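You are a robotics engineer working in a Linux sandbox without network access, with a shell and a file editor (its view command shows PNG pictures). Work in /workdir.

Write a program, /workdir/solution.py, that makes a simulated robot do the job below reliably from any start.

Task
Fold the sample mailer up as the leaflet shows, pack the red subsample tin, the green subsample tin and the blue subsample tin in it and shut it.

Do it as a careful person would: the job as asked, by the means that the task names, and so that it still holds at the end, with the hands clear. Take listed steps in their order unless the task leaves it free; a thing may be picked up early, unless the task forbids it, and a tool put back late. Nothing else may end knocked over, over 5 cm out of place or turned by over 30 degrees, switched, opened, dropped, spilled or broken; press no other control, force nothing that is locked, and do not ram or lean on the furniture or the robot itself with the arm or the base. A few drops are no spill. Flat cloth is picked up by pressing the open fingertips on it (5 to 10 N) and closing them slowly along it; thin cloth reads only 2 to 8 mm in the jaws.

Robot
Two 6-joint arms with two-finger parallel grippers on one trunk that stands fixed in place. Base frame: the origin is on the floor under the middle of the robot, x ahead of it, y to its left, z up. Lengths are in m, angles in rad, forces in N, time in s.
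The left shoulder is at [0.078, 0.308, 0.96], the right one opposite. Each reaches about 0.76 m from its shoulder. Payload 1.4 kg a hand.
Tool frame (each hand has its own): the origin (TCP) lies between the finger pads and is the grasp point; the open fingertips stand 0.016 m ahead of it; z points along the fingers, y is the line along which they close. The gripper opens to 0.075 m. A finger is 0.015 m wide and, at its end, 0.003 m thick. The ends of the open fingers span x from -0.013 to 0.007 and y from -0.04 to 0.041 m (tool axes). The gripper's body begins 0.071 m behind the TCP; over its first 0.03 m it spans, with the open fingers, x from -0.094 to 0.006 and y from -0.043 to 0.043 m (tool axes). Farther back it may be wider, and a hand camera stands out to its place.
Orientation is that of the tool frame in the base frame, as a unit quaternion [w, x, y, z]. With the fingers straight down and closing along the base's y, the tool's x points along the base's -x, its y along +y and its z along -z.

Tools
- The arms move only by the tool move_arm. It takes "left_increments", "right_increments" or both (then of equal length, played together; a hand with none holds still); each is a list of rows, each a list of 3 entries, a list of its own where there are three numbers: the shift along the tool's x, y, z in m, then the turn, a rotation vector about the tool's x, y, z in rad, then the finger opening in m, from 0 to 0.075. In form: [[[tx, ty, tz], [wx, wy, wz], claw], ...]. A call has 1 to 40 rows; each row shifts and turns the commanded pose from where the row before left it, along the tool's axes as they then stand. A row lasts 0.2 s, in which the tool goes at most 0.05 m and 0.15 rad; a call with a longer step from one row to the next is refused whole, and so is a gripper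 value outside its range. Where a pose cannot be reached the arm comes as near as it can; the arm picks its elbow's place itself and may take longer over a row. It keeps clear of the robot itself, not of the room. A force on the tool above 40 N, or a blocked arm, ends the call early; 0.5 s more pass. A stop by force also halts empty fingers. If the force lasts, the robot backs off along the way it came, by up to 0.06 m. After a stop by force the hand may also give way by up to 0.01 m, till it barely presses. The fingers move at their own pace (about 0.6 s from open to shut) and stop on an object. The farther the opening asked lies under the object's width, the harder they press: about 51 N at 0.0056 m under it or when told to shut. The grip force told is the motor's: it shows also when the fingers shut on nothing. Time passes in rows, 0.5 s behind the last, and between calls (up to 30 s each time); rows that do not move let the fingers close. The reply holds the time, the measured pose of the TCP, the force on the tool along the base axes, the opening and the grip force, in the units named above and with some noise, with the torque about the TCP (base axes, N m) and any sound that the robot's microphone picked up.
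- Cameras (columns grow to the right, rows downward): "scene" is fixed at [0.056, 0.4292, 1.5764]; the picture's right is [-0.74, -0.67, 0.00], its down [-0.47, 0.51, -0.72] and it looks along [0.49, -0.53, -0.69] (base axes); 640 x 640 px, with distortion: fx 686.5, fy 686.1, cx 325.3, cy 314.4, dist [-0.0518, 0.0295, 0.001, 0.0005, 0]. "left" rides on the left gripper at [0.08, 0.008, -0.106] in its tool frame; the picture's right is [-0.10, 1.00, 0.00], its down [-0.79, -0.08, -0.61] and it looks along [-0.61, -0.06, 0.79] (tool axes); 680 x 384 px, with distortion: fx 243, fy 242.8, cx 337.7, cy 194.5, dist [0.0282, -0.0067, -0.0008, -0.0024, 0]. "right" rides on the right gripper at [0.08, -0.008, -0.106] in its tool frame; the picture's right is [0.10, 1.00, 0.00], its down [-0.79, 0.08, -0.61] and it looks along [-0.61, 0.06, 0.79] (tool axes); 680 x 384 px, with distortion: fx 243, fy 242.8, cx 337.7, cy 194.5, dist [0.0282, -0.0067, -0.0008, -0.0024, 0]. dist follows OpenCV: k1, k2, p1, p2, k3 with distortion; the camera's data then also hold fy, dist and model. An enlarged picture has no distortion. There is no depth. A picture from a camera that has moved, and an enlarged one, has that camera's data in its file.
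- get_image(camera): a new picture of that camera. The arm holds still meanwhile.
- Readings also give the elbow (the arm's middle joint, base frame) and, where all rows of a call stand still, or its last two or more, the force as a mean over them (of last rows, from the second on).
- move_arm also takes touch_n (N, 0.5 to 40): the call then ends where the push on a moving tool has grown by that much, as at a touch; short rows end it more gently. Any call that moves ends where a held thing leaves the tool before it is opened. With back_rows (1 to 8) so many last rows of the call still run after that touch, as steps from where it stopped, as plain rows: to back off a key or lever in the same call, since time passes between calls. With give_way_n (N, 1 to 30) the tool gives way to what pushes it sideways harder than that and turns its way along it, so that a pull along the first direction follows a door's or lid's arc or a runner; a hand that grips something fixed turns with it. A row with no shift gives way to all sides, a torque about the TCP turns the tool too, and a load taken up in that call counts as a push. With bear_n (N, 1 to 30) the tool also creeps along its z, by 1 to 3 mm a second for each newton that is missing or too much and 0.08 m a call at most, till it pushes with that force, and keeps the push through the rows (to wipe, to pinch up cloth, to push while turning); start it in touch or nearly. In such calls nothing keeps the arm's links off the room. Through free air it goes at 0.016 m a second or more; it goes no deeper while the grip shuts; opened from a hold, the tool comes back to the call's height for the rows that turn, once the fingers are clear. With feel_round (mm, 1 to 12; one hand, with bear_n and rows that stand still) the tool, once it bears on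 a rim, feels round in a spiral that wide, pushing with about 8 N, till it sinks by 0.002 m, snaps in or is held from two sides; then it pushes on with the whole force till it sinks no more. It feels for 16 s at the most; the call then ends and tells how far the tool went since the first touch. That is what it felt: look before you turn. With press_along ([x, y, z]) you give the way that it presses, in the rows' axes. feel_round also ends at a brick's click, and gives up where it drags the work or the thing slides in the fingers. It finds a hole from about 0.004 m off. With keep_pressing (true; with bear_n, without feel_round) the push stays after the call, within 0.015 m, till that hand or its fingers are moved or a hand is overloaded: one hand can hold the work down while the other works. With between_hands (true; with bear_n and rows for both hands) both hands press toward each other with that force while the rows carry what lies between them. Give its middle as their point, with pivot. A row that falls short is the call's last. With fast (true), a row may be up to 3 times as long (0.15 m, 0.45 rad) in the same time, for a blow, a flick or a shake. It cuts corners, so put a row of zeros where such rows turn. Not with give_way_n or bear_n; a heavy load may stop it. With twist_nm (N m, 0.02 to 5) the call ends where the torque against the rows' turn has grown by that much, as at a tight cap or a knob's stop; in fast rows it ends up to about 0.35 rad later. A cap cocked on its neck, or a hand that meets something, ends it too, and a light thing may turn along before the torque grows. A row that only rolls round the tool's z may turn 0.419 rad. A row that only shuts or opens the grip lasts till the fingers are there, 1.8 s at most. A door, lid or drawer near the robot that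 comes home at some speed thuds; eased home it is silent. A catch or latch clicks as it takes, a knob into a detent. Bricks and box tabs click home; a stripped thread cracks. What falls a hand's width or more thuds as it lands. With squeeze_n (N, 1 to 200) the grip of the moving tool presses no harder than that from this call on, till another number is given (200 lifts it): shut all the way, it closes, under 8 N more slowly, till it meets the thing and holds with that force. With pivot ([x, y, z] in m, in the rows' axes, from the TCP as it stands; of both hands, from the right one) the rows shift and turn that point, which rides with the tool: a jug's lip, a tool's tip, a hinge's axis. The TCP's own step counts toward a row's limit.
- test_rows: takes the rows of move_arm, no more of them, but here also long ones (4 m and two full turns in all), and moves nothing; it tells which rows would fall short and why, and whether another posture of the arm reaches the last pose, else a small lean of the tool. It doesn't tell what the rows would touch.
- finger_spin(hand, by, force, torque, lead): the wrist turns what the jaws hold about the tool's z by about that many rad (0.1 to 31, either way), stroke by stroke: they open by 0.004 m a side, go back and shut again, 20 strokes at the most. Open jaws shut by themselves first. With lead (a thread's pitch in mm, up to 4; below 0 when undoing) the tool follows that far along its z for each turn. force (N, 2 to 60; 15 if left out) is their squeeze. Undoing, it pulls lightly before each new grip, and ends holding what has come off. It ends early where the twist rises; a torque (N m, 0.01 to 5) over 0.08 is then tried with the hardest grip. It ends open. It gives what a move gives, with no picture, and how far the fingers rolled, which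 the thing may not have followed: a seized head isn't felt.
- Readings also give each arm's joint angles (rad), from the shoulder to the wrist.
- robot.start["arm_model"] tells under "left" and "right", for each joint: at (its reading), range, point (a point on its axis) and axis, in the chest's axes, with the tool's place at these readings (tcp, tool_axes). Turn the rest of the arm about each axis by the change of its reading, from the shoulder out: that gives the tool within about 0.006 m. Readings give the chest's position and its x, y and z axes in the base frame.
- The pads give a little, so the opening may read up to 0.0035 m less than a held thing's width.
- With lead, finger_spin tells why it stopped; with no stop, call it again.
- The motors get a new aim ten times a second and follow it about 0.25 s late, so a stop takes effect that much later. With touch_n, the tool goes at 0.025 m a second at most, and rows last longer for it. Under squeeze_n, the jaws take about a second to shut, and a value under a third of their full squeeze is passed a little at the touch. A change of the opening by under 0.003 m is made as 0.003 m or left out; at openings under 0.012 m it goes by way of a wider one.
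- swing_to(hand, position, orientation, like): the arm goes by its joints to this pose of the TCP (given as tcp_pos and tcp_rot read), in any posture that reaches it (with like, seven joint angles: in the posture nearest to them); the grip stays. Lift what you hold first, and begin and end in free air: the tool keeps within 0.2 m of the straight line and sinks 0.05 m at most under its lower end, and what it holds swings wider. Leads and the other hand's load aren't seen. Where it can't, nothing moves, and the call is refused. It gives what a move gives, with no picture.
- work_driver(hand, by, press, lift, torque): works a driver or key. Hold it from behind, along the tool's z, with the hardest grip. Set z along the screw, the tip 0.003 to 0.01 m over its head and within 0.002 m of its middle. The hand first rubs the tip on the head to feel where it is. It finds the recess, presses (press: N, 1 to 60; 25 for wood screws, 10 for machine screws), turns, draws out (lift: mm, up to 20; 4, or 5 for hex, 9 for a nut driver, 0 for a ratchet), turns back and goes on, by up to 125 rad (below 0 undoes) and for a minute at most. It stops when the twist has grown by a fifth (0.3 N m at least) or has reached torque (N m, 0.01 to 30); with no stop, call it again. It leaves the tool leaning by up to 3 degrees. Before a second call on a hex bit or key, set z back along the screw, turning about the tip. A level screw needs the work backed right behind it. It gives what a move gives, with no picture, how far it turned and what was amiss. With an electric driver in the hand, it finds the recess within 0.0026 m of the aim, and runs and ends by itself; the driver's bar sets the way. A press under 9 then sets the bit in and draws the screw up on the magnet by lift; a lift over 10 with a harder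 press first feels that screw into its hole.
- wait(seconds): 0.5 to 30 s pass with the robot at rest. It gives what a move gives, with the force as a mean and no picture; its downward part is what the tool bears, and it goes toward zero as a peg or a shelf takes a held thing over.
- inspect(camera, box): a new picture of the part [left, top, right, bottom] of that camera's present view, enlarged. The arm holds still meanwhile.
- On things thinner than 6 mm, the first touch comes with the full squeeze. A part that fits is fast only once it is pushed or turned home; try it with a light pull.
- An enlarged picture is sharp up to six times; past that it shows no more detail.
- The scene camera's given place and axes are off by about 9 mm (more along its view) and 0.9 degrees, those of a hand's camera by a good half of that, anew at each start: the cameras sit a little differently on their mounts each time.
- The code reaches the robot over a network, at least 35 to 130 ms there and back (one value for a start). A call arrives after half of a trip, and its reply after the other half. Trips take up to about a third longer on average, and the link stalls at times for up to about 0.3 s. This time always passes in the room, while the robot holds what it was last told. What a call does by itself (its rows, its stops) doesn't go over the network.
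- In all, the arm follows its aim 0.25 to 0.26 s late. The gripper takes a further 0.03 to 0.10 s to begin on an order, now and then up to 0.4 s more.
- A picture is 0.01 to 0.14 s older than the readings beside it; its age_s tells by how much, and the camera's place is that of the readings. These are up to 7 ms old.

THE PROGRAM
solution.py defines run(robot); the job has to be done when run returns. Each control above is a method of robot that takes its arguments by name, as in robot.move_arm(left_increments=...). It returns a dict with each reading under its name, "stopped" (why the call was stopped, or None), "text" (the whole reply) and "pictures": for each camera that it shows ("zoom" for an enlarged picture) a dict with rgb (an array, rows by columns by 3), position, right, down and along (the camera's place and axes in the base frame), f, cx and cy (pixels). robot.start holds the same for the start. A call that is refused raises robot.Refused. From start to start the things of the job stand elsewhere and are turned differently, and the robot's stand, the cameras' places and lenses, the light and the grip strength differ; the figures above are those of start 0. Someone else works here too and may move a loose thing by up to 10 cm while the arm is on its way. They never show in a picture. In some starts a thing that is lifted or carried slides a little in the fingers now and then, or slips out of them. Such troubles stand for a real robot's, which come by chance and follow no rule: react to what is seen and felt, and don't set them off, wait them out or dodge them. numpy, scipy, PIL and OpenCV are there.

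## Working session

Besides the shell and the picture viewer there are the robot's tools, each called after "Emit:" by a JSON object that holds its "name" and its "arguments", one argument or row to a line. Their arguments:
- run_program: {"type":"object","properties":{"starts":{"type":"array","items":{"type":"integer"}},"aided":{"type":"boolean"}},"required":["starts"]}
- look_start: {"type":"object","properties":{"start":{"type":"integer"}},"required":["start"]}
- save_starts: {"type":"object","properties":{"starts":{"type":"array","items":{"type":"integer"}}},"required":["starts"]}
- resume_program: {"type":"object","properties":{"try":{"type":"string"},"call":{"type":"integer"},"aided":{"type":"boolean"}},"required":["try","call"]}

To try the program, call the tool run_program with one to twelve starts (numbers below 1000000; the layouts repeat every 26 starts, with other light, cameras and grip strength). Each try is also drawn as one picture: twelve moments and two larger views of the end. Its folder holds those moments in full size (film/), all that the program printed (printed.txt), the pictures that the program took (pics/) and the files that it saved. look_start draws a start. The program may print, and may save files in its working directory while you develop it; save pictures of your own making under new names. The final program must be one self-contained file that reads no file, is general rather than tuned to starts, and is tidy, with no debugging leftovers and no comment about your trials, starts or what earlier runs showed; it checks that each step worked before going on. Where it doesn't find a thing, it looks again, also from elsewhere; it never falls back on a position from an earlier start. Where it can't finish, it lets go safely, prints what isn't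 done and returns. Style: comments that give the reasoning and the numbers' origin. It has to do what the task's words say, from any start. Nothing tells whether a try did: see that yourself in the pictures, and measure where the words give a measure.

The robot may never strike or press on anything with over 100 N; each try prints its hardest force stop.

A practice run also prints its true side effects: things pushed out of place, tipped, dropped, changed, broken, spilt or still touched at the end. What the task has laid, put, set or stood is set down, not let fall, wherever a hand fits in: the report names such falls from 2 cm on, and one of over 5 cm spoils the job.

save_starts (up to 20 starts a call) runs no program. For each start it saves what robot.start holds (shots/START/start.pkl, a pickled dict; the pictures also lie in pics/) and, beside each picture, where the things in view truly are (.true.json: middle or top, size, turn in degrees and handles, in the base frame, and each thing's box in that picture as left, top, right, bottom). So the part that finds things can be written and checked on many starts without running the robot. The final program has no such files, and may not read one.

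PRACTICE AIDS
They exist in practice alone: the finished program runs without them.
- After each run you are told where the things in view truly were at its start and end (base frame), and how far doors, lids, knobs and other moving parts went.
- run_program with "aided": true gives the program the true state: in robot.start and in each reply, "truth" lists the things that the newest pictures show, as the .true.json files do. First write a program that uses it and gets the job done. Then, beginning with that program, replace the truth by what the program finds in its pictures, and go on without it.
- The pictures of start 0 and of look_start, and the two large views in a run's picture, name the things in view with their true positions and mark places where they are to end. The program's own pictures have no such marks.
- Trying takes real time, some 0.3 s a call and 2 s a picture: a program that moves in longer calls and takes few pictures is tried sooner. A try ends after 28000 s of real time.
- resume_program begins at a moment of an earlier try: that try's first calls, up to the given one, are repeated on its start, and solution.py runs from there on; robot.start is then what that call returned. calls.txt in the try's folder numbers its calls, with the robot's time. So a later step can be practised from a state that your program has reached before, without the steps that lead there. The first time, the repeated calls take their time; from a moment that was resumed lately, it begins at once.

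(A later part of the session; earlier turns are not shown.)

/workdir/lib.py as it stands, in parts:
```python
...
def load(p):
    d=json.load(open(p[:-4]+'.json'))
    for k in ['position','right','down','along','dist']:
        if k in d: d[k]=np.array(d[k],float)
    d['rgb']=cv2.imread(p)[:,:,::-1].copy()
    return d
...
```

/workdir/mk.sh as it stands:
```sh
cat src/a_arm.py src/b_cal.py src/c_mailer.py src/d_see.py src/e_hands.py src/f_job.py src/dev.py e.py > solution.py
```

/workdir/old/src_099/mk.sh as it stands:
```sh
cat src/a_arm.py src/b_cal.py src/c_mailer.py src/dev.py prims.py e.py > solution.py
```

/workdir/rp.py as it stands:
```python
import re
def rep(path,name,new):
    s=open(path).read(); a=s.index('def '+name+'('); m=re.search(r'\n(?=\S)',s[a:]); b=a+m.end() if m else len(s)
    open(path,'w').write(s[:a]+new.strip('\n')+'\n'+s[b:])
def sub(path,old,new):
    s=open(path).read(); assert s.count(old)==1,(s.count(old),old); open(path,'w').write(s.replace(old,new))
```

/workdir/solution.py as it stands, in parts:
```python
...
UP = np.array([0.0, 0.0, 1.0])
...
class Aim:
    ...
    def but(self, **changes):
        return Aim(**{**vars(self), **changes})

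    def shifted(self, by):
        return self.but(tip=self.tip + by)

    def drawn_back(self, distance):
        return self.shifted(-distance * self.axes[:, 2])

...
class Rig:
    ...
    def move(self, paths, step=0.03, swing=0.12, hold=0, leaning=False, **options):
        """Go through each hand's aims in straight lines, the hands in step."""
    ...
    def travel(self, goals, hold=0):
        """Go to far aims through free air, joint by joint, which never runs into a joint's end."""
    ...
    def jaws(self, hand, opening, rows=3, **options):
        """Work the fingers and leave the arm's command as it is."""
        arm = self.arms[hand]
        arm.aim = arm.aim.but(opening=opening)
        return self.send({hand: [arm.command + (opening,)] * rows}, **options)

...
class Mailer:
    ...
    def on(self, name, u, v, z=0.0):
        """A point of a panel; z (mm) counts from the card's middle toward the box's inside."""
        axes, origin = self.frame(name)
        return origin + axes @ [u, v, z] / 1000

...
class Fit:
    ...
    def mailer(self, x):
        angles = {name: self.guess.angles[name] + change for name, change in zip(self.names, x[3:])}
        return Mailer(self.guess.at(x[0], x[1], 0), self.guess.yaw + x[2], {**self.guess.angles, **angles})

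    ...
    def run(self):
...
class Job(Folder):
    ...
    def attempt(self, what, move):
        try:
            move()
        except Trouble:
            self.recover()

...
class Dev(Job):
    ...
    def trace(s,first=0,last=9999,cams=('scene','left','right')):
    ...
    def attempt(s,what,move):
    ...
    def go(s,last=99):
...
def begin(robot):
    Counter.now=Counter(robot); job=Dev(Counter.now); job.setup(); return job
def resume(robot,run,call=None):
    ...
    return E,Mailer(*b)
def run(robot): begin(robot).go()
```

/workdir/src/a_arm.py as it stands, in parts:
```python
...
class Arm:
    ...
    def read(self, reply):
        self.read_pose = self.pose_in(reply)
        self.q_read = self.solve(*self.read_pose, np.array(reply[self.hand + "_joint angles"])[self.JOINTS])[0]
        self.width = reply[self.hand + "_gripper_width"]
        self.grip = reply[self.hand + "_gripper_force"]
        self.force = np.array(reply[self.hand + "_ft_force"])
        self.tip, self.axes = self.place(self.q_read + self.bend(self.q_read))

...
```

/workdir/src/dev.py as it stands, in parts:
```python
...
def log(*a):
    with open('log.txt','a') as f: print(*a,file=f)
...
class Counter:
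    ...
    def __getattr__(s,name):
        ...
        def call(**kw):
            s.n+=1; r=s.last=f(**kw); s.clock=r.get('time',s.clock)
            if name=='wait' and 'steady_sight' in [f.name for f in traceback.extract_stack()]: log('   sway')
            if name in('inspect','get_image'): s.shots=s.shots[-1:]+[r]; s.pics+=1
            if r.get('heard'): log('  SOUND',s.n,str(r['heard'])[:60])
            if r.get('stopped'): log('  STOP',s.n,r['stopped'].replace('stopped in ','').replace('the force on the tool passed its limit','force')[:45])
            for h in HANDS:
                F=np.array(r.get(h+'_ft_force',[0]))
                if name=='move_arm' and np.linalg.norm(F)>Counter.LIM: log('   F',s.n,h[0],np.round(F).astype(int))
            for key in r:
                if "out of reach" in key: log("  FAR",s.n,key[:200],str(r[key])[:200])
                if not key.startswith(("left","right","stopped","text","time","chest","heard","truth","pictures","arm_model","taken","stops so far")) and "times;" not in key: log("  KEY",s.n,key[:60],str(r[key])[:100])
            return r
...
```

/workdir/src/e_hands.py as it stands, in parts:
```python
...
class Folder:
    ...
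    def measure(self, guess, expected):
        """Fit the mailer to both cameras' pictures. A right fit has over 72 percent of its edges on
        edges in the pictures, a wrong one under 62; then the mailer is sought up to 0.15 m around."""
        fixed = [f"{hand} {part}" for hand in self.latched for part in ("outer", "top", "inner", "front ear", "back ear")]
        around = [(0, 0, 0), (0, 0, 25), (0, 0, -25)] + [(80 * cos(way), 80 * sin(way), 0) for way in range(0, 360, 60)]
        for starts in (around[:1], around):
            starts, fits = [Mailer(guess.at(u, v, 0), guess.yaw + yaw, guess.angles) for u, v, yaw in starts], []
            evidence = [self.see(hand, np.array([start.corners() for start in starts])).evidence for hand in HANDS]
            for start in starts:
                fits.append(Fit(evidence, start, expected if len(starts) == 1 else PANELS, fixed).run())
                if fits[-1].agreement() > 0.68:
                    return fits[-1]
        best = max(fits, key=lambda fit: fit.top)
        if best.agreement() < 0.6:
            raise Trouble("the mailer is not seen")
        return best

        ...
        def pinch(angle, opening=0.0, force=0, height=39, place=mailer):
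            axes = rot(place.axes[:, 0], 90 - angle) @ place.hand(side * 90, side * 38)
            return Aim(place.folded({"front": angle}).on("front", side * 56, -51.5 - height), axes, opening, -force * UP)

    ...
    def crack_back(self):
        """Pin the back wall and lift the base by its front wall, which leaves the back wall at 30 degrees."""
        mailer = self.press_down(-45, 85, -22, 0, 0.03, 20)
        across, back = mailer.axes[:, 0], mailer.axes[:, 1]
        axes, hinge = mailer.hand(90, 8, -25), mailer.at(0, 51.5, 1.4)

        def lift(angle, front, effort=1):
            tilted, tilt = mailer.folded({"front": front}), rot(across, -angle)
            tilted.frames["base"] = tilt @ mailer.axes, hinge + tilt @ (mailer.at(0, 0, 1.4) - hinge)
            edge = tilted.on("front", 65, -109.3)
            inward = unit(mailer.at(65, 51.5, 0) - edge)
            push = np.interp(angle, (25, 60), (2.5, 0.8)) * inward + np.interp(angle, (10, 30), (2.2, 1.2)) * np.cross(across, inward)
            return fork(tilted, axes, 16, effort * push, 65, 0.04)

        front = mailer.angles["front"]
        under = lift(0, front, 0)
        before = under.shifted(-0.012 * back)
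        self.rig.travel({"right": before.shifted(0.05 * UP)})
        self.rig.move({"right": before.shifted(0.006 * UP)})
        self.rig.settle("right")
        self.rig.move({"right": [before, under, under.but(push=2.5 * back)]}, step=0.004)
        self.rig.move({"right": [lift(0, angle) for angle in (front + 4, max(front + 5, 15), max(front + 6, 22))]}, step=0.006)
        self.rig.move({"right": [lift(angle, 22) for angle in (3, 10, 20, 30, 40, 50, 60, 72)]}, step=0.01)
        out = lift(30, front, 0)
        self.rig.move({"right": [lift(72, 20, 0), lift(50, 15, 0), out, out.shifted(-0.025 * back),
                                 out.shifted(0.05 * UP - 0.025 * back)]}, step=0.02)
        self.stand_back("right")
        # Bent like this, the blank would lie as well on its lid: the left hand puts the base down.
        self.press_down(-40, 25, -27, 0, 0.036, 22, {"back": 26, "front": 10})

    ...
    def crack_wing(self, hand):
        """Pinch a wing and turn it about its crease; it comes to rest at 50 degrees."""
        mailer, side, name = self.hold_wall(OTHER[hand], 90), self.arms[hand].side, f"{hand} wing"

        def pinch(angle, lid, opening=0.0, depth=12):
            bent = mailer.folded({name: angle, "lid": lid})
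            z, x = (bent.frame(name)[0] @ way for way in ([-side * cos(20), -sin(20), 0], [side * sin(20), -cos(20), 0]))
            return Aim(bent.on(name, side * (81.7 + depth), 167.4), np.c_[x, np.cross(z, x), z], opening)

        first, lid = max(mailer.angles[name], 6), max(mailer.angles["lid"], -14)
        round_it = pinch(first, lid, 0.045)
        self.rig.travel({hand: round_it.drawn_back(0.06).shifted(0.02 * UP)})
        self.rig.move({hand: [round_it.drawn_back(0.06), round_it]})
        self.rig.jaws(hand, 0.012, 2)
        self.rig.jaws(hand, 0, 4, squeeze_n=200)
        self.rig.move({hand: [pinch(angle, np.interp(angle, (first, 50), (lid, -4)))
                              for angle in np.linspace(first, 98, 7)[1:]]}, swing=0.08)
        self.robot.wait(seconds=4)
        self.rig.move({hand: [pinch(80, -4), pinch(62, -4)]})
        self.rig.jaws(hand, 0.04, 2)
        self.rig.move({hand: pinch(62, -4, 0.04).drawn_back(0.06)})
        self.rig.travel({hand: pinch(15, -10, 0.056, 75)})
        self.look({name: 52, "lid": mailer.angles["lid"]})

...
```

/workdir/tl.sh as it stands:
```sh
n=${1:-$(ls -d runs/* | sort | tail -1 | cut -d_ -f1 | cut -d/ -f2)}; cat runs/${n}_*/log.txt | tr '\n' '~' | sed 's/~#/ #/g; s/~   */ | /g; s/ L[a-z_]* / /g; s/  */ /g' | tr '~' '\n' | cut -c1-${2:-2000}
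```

View /workdir/v/m.png

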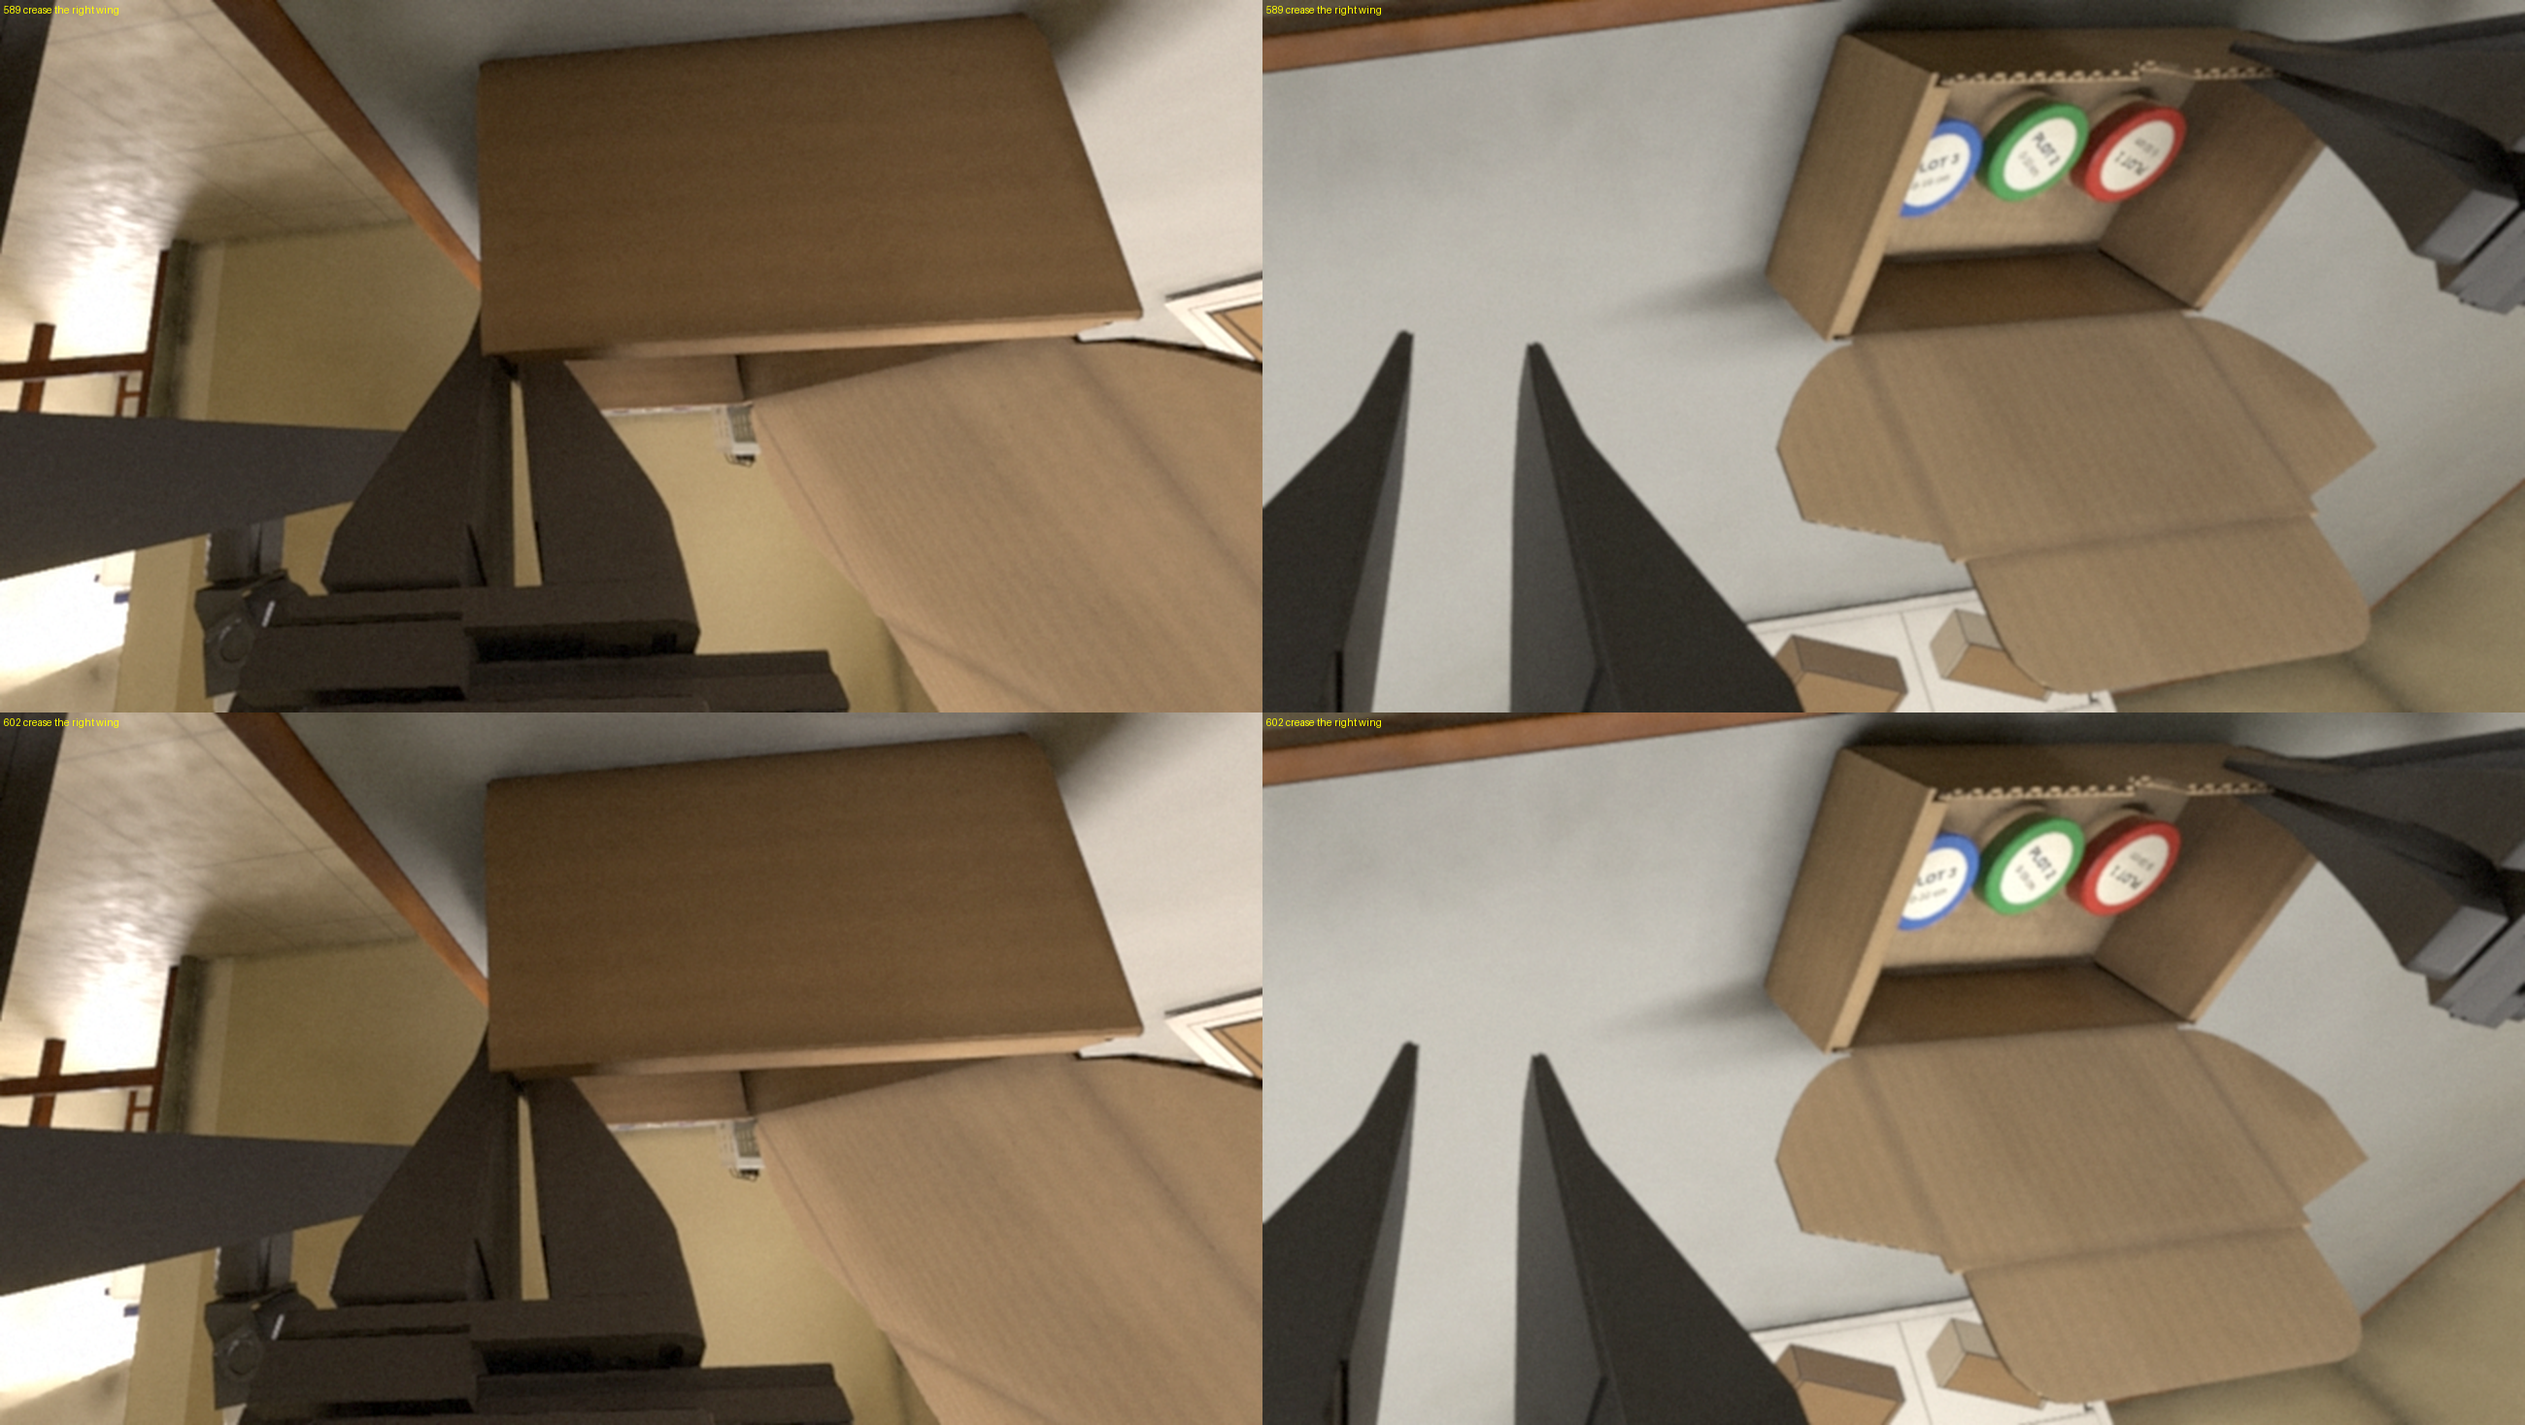

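```bash
cd /workdir && cat > odd.py <<'E'
"""python3 odd.py run [starts]: only the steps that were repeated or had trouble"""
import sys,glob,re
for d in sorted(glob.glob(f'runs/{sys.argv[1]}_start*'),key=lambda d:int(d.split('start')[1])):
    if len(sys.argv)>2 and d.split('start')[1] not in sys.argv[2].split(','): continue
    try: L=re.sub(r'\n +',' | ',open(d+'/log.txt').read()).strip().split('\n')
    except OSError: print(d,'no log'); continue
    what=[re.sub(r'^\d+ ','',l.split(' |')[0]) for l in L]; out=[]
    for i,l in enumerate(L):
        l=re.sub(r' \| (STOP \d+ row \d+ \(\w+ hand\): the held[^|]*|SOUND \d+ click)','',l); l=re.sub(r' ag0\.[7-9]\d','',l); l=re.sub(r'[rl](wt|iw|be|fe)!\d+ ?','',l) if 'roll' in l else l
        rep=what.count(what[i])>(2 if 'back ear' in l else 1)
        if rep and sum(w==what[i] for w in what[:i])>=2 and not re.search('TROUBLE|STOP',l): continue
        if rep or re.search('TROUBLE|STOP|KEY|SOUND|WIDE|!|FAR| F \d|GIVEN|CRASH|DONE|calls|draw',l): out.append(re.sub(' +',' ',l).replace('leant on something, up to','leant').replace('stopped in ','')[:400])
    print('==',d.split('/')[1],'layout',int(d.split('start')[1])%26); print('\n'.join(out))
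E
python3 odd.py 121 | grep -v "crease the right wing\|stand the back wall up | .*TROUBLE"; grep -B1 -A4 -m1 "crease the back" runs/121_start39/log.txt; head -5 runs/121_start39/log.txt
```

```text
== 121_start26 layout 0
136 crease the front wall | 148 M8,-3,2 fw=4 
148 crease the front wall | 160 M7,0,2 fw=12 
== 121_start27 layout 1
209 raise the back wall | 216 M-3,1,0 | KEY 240 the left forearm leant 4 N | 244 M-11,-19,3 bw=135 rlw=-16 | 260 M-7,-13,0 fw=59 bw=80 l=10 rbe=-27 rlw=-4 lbe=-26 low=14 lwt=-6 liw=-10 liw!13 low!0 rbe!-19 !-1,-10 WIDE
260 fold the right back ear in | 271 M-3,9,-0 fw=84 bw=85 l=1 rbe=-19 lbe=-19 low!1 liw!12 | 284 M-3,9,-0 rbe=59 low!1 liw!12 
284 fold the right back ear in | 294 M-3,10,-0 bw=77 rbe=81 low!1 liw!12 
294 fold the right front ear in | 308 M-3,10,-0 rfe=80 low!1 liw!12 
308 fold the left back ear in | 314 M-2,22,-2 fw=51 low=7 lwt=-1 liw=-2 liw!12 | 326 M3,-1,0 fw=88 | 338 M4,-1,0 bw=89 lbe=54 
450 roll the right inner wall down till it clicks | 467 M-5,-0,1 row=88 rwt=86 riw=58 | SOUND 474 click | 479 M-4,-2,1 rfe=90 rbe=90 row=90 rwt=84 riw=96 
calls 628 pics 158 time 1305 real 1794
== 121_start30 layout 4
175 crease the back wall | 182 M5,1,0 | 198 M10,-9,4 fw=14 bw=2 
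198 crease the back wall | 205 M8,-7,4 fw=27 rfe=9 bw!10 fw!10 t10 | 221 M10,-7,5 fw=9 bw=31 rfe=2 
240 raise the back wall | 247 M12,-4,6 | 273 M13,-15,8 bw=135 rlw=-15 | STOP 278 row 2 (left hand): the arm was blocked; the c | TROUBLE 278 row 2 (left hand): the arm was blo raise_back/_logged/move/send | 287 M45,-50,-18 bw=81 rlw=0 
GIVEN UP cannot stand the back wall up
calls 469 pics 117 time 943 real 1346
== 121_start35 layout 9
76 slide the blank within reach | 83 M31,100,157 | 90 M67,53,91 | 97 M44,10,32 | 104 M11,8,4 
104 slide the blank within reach | 111 M1,-0,1 
234 raise the back wall | 241 M6,3,4 | KEY 260 the left forearm leant 5 N | KEY 261 the left forearm leant 5 N | 265 M1,-10,5 bw=135 rlw=-16 | 279 M3,3,1 bw=93 rbe=-35 rlw=-6 lbe=-35 
411 roll the left inner wall down till it clicks | 429 M7,0,-0 low=92 lwt=85 liw=51 | SOUND 436 click | 441 M5,-2,1 lfe=90 lbe=90 low=90 lwt=84 liw=96 
476 roll the right inner wall down till it clicks | 489 M-5,-0,1 row=92 rwt=84 riw=60 | 503 M-5,-0,0 row=91 rwt=72 riw=52 
503 roll the right inner wall down till it clicks | 514 M-5,-1,0 row=91 rwt=83 riw=66 | 526 M-6,-0,0 rfe=90 rbe=90 row=90 rwt=84 riw=96 
calls 676 pics 172 time 1377 real 1910
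== 121_start36 layout 10
36 put the red tin aside| TROUBLE 47 a tin slipped out of the fingers put_aside/carry | 53 M111,44,89 
53 put the red tin aside | no red 55 | tins(4) r[11 39] | tins(4) r[ 0 -3]
477 roll the right inner wall down till it clicks | 497 M-7,-8,1 row=90 rwt=77 riw=54 | SOUND 503 click | 508 M-7,-9,1 rfe=90 rbe=90 row=90 rwt=84 riw=96 
517 pack the red tin | 523 M-4,-2,1 | 534 M-2,-2,1 | TROUBLE 535 a tin slipped out of the fingers pack/carry | 541 M-4,-2,1 
541 pack the red tin | no red 545 | tins(4) r[ 14 -82] | 558 M-4,-2,1 | 567 M-4,-2,1 | tins(3) r[-1 -4]
570 pack the green tin | TROUBLE 579 the green tin is not in the fingers pack/pick_tin | 585 M-4,-2,1 
585 pack the green tin | 596 M-2,-2,1 | TROUBLE 597 a tin slipped out of the fingers pack/carry | 603 M-4,-2,1 
calls 729 pics 191 time 1443 real 1959
== 121_start39 layout 13
165 crease the back wall | 172 M-2,-5,-1 | 188 M-2,-4,-0 fw=11 bw=2 
188 crease the back wall | 195 M-3,-4,-1 fw=57 bw!11 fw!10 t11 | 211 M-1,-3,-0 fw=11 bw=2 
GIVEN UP cannot crease the back wall
calls 257 pics 80 time 508 real 801
== 121_start42 layout 16
49 put the green tin aside| TROUBLE 58 a tin slipped out of the fingers put_aside/carry | 64 M188,54,-99 
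64 put the green tin aside | no green 68 | tins(4) g[ -5 -102] | tins(4) g[-15 8]
89 put the blue tin aside| TROUBLE 98 the blue tin is not in the fingers put_aside/pick_tin | 104 M187,54,-99 
104 put the blue tin aside | no blue 125 | tins(5) b[-1 1]
126 slide the blank within reach | 133 M-28,13,-98 | 140 M-38,-32,-39 | 147 M-11,-47,-6 | 154 M-6,-12,-2 
154 slide the blank within reach | 161 M-3,-6,-1 
calls 705 pics 170 time 1458 real 1979
== 121_start46 layout 20
70 slide the blank within reach | 77 M33,30,147 | 84 M65,-2,107 | 91 M58,-53,41 | 98 M18,-68,6 
98 slide the blank within reach | 105 M5,-9,2 | 112 M-1,0,0 tf=6 
183 crease the back wall | 190 M-2,-4,0 tf!-0 | 204 M-0,-2,2 fw=9 bw=31 
463 roll the right inner wall down till it clicks | 494 M-7,4,1 row=87 rwt=76 riw=55 | SOUND 500 click | 505 M-6,2,1 rfe=90 rbe=90 row=90 rwt=84 riw=96 
calls 653 pics 155 time 1386 real 1917
   165 M-2,-5,-1 fw=7   
165 crease the back wall
   172 M-2,-5,-1    
   188 M-2,-4,-0 fw=11 bw=2   
188 crease the back wall
   195 M-3,-4,-1 fw=57 bw!11 fw!10 t11 ag0.72 
0 find the mailer and the tins
   cal [ 1. -3.] -0.3 12 / 12 miss 0.9
   tins(6) r[0.29 0.1 ] g[ 0.45 -0.69] b[ 0.54 -0.46]
   edge 0.238 near 45 blank [ 0.38 -0.17] -137
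35 put the red tin aside/workdir/odd.py:12: SyntaxWarning: invalid escape sequence '\d'
  if rep or re.search('TROUBLE|STOP|KEY|SOUND|WIDE|!|FAR| F \d|GIVEN|CRASH|DONE|calls|draw',l): out.append(re.sub(' +',' ',l).replace('leant on something, up to','leant').replace('stopped in ','')[:400])
```

```bash
cd /workdir && sed -i "s/re.search('TROUBLE|STOP|KEY/re.search(r'TROUBLE|STOP|KEY/" odd.py; sed -n 5,22p runs/121_start39/log.txt | tr '\n' '|'; echo; grep -h -A3 "^0 find" runs/121_*/log.txt | grep -E "tins|no " ; python3 - <<'E'
import pickle,numpy as np
np.set_printoptions(suppress=True,linewidth=200)
for r,a,b in (('121_start36',36,47),('121_start36',570,597),('121_start42',49,58),('121_start42',89,98),('121_start39',172,183),('121_start30',182,193),('121_start30',273,279)):
    M=pickle.load(open(f'runs/{r}/moves.pkl','rb')); print(r)
    for x in M:
        if a<x['call']<=b and x['by'][0] not in('stand_back',) and x['by'][1]!='back_off': print(x['call'],x['h'][0],x['by'][1][:9],np.round(x['at'],3),np.round(x['tip']*1000),(x['stop'] or '')[-20:],np.round(x['F']))
E
```

```text
35 put the red tin aside|   tins(4) r[1 2]|53 slide the blank within reach|   60 M-17,-23,-37    |   67 M-4,-39,-3    |   74 M-1,-4,-1    |74 calibrate the arms|   cal [ 0. -3.] -0.1 16 / 16 miss 1.1|   no green 110|   tins(6) r[1 0] g[ 95 846] b[-2  1]|112 put the green tin aside|   no green 128|   tins(5) g[ 4 -1]|129 crease the left side flap|   141 M-3,-4,-1 liw=11   |141 crease the right side flap|   153 M-2,-4,-1 riw=11   |153 crease the front wall|
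0 find the mailer and the tins
   tins(6) r[0.55 0.09] g[0.51 0.19] b[ 0.6  -0.36]
0 find the mailer and the tins
   no red 33
   no red 34
0 find the mailer and the tins
   tins(6) r[0.5  0.24] g[0.48 0.14] b[ 0.47 -0.32]
0 find the mailer and the tins
   no blue 35
   tins(13) r[0.62 0.1 ] g[0.44 0.21] b[ 0.56 -0.47]
0 find the mailer and the tins
   no red 33
   tins(7) r[0.37 0.29] g[0.67 0.12] b[ 0.58 -0.32]
0 find the mailer and the tins
   tins(6) r[0.29 0.1 ] g[ 0.45 -0.69] b[ 0.54 -0.46]
0 find the mailer and the tins
   tins(6) r[0.45 0.13] g[ 0.51 -0.03] b[ 0.65 -0.47]
0 find the mailer and the tins
   tins(6) r[0.51 0.1 ] g[0.42 0.19] b[ 0.45 -0.56]
121_start36
38 l travel [0.375 0.286 0.787] [1. 1. 1.]  [-1. -0.  2.]
42 l pick_tin [0.375 0.287 0.747] [-3. -1.  1.]  [ 0. -0.  3.]
47 l carry [0.378 0.34  0.776] [0. 0. 0.] now the measured one [-0. -0. -0.]
121_start36
571 l travel [0.609 0.174 0.787] [ 5. -2. -4.]  [-12.   4.  -1.]
575 l pick_tin [0.613 0.173 0.747] [-8.  0. -8.]  [ 9. -2.  6.]
586 l travel [0.613 0.173 0.787] [ 6. -2.  3.]  [-10.   3.  -0.]
590 l pick_tin [0.607 0.173 0.747] [ -6.   1. -14.]  [ 5. -1.  0.]
597 l carry [0.419 0.188 0.792] [0. 0. 0.] now the measured one [2. 1. 1.]
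121_start42
50 r travel [ 0.506 -0.034  0.787] [ 1. -1. -1.]  [-9. -5.  0.]
53 r pick_tin [ 0.507 -0.032  0.747] [-2. -3. -4.]  [-6. -5.  6.]
58 r carry [ 0.506 -0.196  0.774] [0. 0. 0.] now the measured one [0. 1. 0.]
121_start42
90 r travel [ 0.65  -0.473  0.787] [-1.  1. -0.]  [-10.   3.   0.]
94 r pick_tin [ 0.651 -0.468  0.747] [-5.  2. -5.]  [ 0. -1.  3.]
121_start39
173 r travel [ 0.264 -0.08   0.799] [ 1.  2. -1.]  [1. 0. 3.]
174 r crack_bac [ 0.264 -0.08   0.755] [-1. -1. -2.]  [ 1. -1.  3.]
177 r crack_bac [ 0.276 -0.081  0.749] [-10.   5.  -1.]  [-10.  -2.   9.]
178 r crack_bac [ 0.282 -0.081  0.756] [-4.  3. -0.]  [-4.  0. -4.]
179 r crack_bac [ 0.409 -0.096  0.891] [-2.  2. -2.]  [-8. -2. -1.]
180 r crack_bac [ 0.28  -0.08   0.873] [1. 0. 1.]  [-0. -1. -3.]
182 l lift_hold [0.399 0.009 0.781] [-0.  1. -1.]  [ 6. -2. -2.]
183 l press_dow [0.399 0.009 0.753] [-5. -0.  2.]  [0. 1. 4.]
121_start30
183 r travel [ 0.315 -0.089  0.799] [-2. -0. -2.]  [ 1. -0.  3.]
184 r crack_bac [ 0.315 -0.089  0.755] [-1. -1. -1.]  [0. 0. 2.]
187 r crack_bac [ 0.327 -0.09   0.749] [0. 6. 0.]  [-6. -2.  2.]
188 r crack_bac [ 0.334 -0.089  0.756] [-6.  4. -0.]  [-6.  1. -3.]
189 r crack_bac [ 0.461 -0.102  0.891] [-4.  1. -1.]  [-8. -3. -0.]
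190 r crack_bac [ 0.33  -0.089  0.871] [1. 0. 2.]  [ 0. -1. -4.]
192 l lift_hold [0.45  0.002 0.781] [ 1. -0. -0.]  [ 8. -4. -2.]
193 l press_dow [0.45  0.002 0.753] [-0. -1. -3.]  [0. 0. 3.]
121_start30
274 l raise_bac [0.429 0.005 0.783] [ 1. -2.  7.]  [ 6. -3. -0.]
275 l raise_bac [0.42  0.005 0.774] [6. 2. 2.]  [ 5. -2.  4.]
276 l raise_bac [0.415 0.004 0.768] [17.  6. -3.]  [ 4. -0.  8.]
276 r raise_bac [ 0.36  -0.134  0.809] [ 6. -5.  4.]  [-1. -5.  6.]
277 l raise_bac [0.413 0.004 0.763] [ 37.   6. -11.]  [ 4. -1. 13.]
277 r raise_bac [ 0.36  -0.134  0.809] [ 5. -5.  3.]  [-1. -4.  8.]
```

```bash
cd /workdir && python3 - <<'E'
from rp import sub
H='src/e_hands.py'
sub(H,"""        round_it = pinch(first, lid, 0.045)
        self.rig.travel({hand: round_it.drawn_back(0.06).shifted(0.02 * UP)})
        self.rig.move({hand: [round_it.drawn_back(0.06), round_it]})
        self.rig.jaws(hand, 0.012, 2)
""","""        # The hand cannot lean as far back as the lid does, but its tips go along the wing as it stands.
        way_in = [pinch(first, lid, 0.056).but(tip=mailer.on(name, side * (81.7 + depth), 167.4)) for depth in (72, 12)]
        self.rig.travel({hand: way_in[0].shifted(0.02 * UP)})
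        self.rig.move({hand: way_in})
        self.rig.move({hand: pinch(first, lid, 0.012)}, step=0.006)
""")
E
sh mk.sh; cp solution.py /tmp/s.py
python3 - <<'E'
s=open('/workdir/solution.py').read()
s=s.replace('''        self.rig.move({"right": [lift(angle, 22) for angle in (3, 10, 20, 30, 40, 50, 60, 72)]}, step=0.01)''','''        for angle in (3, 10, 20, 30, 40, 50, 60, 72): self.rig.move({"right": lift(angle, 22)}, step=0.01)''')
s=s.replace("def run(robot): begin(robot).go()","""def run(robot):
    j=resume(robot,'121_start39',165).trace(6,15,('scene','right')); j.attempt('x',j.crack_back)""")
open('/workdir/solution.py','w').write(s)
E
tail -3 solution.py
```

```text
    return E,Mailer(*b)
def run(robot):
    j=resume(robot,'121_start39',165).trace(6,15,('scene','right')); j.attempt('x',j.crack_back)
```

Emit:
{"name": "resume_program", "arguments": {
  "try": "121_start39",
  "call": 165,
  "aided": true
}}

```text
start 39: the program ran to its end; ended at 339 s after 50 calls; force stops 0; side effects: mailer is still touched; picture: runs/122_start39/film.png
truly, at the start (base frame, m): sample mailer middle [0.375, -0.171, 0.741], turned -136.0 degrees; subsample tin middle [0.294, 0.106, 0.749], turned -40.0 degrees; sample mailer inside top [0.378, -0.174, 0.743], turned -136.0 degrees; subsample tin middle [0.541, 0.161, 0.749], turned 125.0 degrees; subsample tin middle [0.544, -0.459, 0.749], turned 126.0 degrees; sample mailer left front ear middle [0.402, -0.036, 0.741], turned to -0.0 degrees (shut 90.0, open 0.0); sample mailer front wall middle [0.32, -0.113, 0.741], turned to 0.0 degrees (shut 90.0, open 0.0); sample mailer right front ear middle [0.239, -0.191, 0.741], turned to -0.0 degrees (shut 90.0, open 0.0); sample mailer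 right outer wall middle [0.286, -0.255, 0.741], turned to -0.0 degrees (shut 90.0, open 0.0); sample mailer right wall top middle [0.263, -0.278, 0.741], turned to -0.0 degrees (shut 90.0, open 0.0); sample mailer right inner wall middle [0.24, -0.299, 0.741], turned to -0.0 degrees (shut 90.0, open 0.0); sample mailer left outer wall middle [0.464, -0.086, 0.741], turned to -0.0 degrees (shut 90.0, open 0.0); sample mailer right back ear middle [0.348, -0.306, 0.741], turned to 0.0 degrees (shut 90.0, open 0.0); sample mailer left wall top middle [0.487, -0.064, 0.741], turned to -0.0 degrees (shut 90.0, open 0.0); sample mailer back wall middle [0.431, -0.229, 0.741], turned to -0.0 degrees (shut 90.0, open 0.0); sample mailer left inner wall middle [0.51, -0.042, 0.741], turned to -0.0 degrees (shut 90.0, open 0.0)
truly, at the end (base frame, m): sample mailer middle [0.37, -0.026, 0.741], turned -96.0 degrees; subsample tin middle [0.298, 0.345, 0.749], turned 9.0 degrees; sample mailer inside top [0.374, -0.026, 0.743], turned -96.0 degrees; subsample tin middle [0.6, 0.262, 0.749], turned 137.0 degrees; subsample tin middle [0.544, -0.459, 0.749], turned 126.0 degrees; sample mailer back wall middle [0.448, -0.034, 0.753], turned to 23.7 degrees (shut 90.0, open 0.0); sample mailer left outer wall middle [0.383, 0.096, 0.742], turned to 0.8 degrees (shut 90.0, open 0.0); sample mailer left back ear middle [0.458, 0.078, 0.753], turned to 0.3 degrees (shut 90.0, open 0.0); sample mailer left wall top middle [0.386, 0.128, 0.742], turned to -0.6 degrees (shut 90.0, open 0.0); sample mailer front wall middle [0.291, -0.018, 0.747], turned to 10.3 degrees (shut 90.0, open 0.0); sample mailer left front ear middle [0.303, 0.094, 0.746], turned to 0.1 degrees (shut 90.0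, open 0.0); sample mailer left inner wall middle [0.389, 0.159, 0.749], turned to 12.8 degrees (shut 90.0, open 0.0); sample mailer lid middle [0.521, -0.041, 0.783], turned to -1.8 degrees (shut 90.0, open 0.0); sample mailer left lid wing middle [0.531, 0.062, 0.784], turned to 0.4 degrees (shut 90.0, open 0.0); sample mailer right back ear middle [0.435, -0.145, 0.753], turned to 0.2 degrees (shut 90.0, open 0.0); sample mailer right outer wall middle [0.358, -0.148, 0.742], turned to 0.8 degrees (shut 90.0, open 0.0)
truly, parts that move: sample mailer left front ear turns from 90 (shut) to 0 (open) degrees: -0 at the start, -0.1 to 0.1 on the way, 0.1 at the end; sample mailer front wall turns from 90 (shut) to 0 (open) degrees: 0 at the start, 0 to 28.3 on the way, 10.3 at the end; sample mailer right front ear turns from 90 (shut) to 0 (open) degrees: -0 at the start, -0 to 0.2 on the way, 0.2 at the end; sample mailer right outer wall turns from 90 (shut) to 0 (open) degrees: -0 at the start, -0.2 to 1.6 on the way, 0.8 at the end; sample mailer right wall top turns from 90 (shut) to 0 (open) degrees: -0 at the start, -0.9 to 4.5 on the way, -0.8 at the end; sample mailer right inner wall turns from 90 (shut) to 0 (open) degrees: -0 at the start, -0 to 36.8 on the way, 13 at the end; sample mailer left outer wall turns from 90 (shut) to 0 (open) degrees: -0 at the start, -0.2 to 3.5 on the way, 0.8 at the end; sample mailer right back ear turns from 90 (shut) to 0 (open) degrees: 0 at the start, 0 to 0.2 on the way, 0.2 at the end
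```

```bash
cd /workdir && cat runs/122_*/log.txt; ls runs/122_*/pics | head -30 | tr '\n' ' '; cat mont.py
```

```text
165 x
   172 M-1,-6,-1    
#6 Lcrack r[ -2 -12 -1] M-0,-0,0 
#7 Lcrack r[-2 -4 -1] M-0,2,0 t1 fw=11
#8 Lcrack r[-2 -4 -1] M-0,2,0 t4 bw=4 fw=12
#9 Lcrack r[-2 -4 1] M-0,2,1 t10 bw=10 fw=16
#10 Lcrack r[-2 -6 -3] M-0,4,1 t17 bw=17 fw=20
#11 Lcrack r[-1 -8 -4] M0,7,1 t26 bw=26
#12 Lcrack r[-1 -4 -1] M0,13,1 t38 bw=38
#13 Lcrack r[-1 -6 -1] M-0,19,1 t47 bw=47
#14 Lcrack r[ 0 -2 -2] M1,28,1 t60 bw=60 fw=17
#15 Lcrack r[ 0 -2 -2] M0,40,1 t74 bw=74
   215 M0,-5,0 fw=12 bw=23   
196_zoom.json 196_zoom.png 203_zoom.json 203_zoom.png 204_zoom.json 204_zoom.png 210_scene.json 210_scene.png 211_right.json 211_right.png 213_scene.json 213_scene.png 214_right.json 214_right.png 216_scene.json 216_scene.png 217_right.json 217_right.png 219_scene.json 219_scene.png 220_right.json 220_right.png 222_scene.json 222_scene.png 223_right.json 223_right.png 225_scene.json 225_scene.png 226_right.json 226_right.png import sys,glob
from PIL import Image, ImageDraw
d=sorted(glob.glob('runs/*'))[-1]
pat=sys.argv[1] if len(sys.argv)>1 else '*zoom'
cols=int(sys.argv[2]) if len(sys.argv)>2 else 4
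sz=int(sys.argv[3]) if len(sys.argv)>3 else 480
sl=eval('slice('+sys.argv[4]+')') if len(sys.argv)>4 else slice(None)
if len(sys.argv)>5: d=glob.glob('runs/'+sys.argv[5]+'*')[0]
f=sorted(sum([glob.glob(f'{d}/pics/{p}.png') for p in pat.split(',')],[]),key=lambda p:int(p.split('/')[-1].split('_')[0]))
f=[p for p in f if not p.split('/')[-1].startswith('000_')][sl]
ims=[Image.open(p) for p in f]
ims=[i.resize((sz,sz*i.size[1]//i.size[0]),Image.LANCZOS).point(lambda v:int(255*(v/255)**0.75)) for i in ims]
h=max(i.size[1] for i in ims)
W=Image.new('RGB',(cols*sz,h*((len(f)+cols-1)//cols)))
for i,(p,im) in enumerate(zip(f,ims)):
    ImageDraw.Draw(im).text((4,4),p.split('/')[-1],fill=(255,255,0))
    W.paste(im,((i%cols)*sz,(i//cols)*h))
W.save('v/m.png'); print(d,len(f))
```

```bash
cd /workdir && python3 - <<'E'
import pickle,numpy as np,glob,re
np.set_printoptions(suppress=True,linewidth=200)
for r in sorted(glob.glob('runs/116_*')+glob.glob('runs/121_*')):
    try: M=pickle.load(open(r+'/moves.pkl','rb'))
    except: continue
    L=[x for x in M if x['by'][1]=='raise_back' and x['h']=='left'][:6]
    t=re.sub(r'\n +',' | ',open(r+'/log.txt').read()); m=re.search(r'raise the back wall.*',t)
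    if L: print(r[5:],*[str(np.round(x['tip']*1000).astype(int)[[0,2]]) for x in L],re.findall(r'M[-\d,]+|bw=\d+',m.group(0)))
E
```

```text
116_start14 [2 4] [ 7 -1] [ 9 -1] [11  2] [11  5] [ 3 -3] ['M4,1,4', 'M3,-3,3', 'bw=136', 'M-3,2,3', 'bw=89']
116_start17 [0 3] [ 7 -2] [9 1] [9 3] [10  5] [-1 -1] ['M-5,-6,1', 'M-11,-18,2', 'bw=136', 'M-11,-13,3', 'bw=92']
116_start3 [1 1] [ 8 -2] [15 -3] [18  2] [18  4] [ 6 -6] ['M2,-2,1', 'M1,-6,0', 'bw=136', 'M-2,4,0', 'bw=88']
121_start27 [1 3] [ 9 -2] [17 -3] [17 -1] [18  2] [ 8 -3] ['M-3,1,0', 'M-11,-19,3', 'bw=135', 'M-7,-13,0', 'bw=80']
121_start30 [1 7] [6 2] [17 -3] [ 37 -11] ['M12,-4,6', 'M13,-15,8', 'bw=135', 'M45,-50,-18', 'bw=81']
121_start35 [ 1 -4] [ 8 -4] [11 -1] [10  1] [10  0] [ 6 -3] ['M6,3,4', 'M1,-10,5', 'bw=135', 'M3,3,1', 'bw=93']
121_start36 [0 2] [ 9 -2] [12  0] [11  1] [11  1] [ 6 -4] ['M-1,-3,2', 'M-7,-15,4', 'bw=136', 'M-5,-4,0', 'bw=93']
121_start42 [-1  2] [ 6 -2] [12 -3] [13 -2] [15  2] [-4 -7] ['M-2,-6,1', 'M-9,-28,8', 'bw=136', 'M-15,-17,7', 'bw=91']
121_start46 [3 4] [ 7 -2] [12 -1] [13  0] [15  3] [ 3 -3] ['M2,1,3', 'M-0,-6,4', 'bw=135', 'M-0,5,1', 'bw=89']
```

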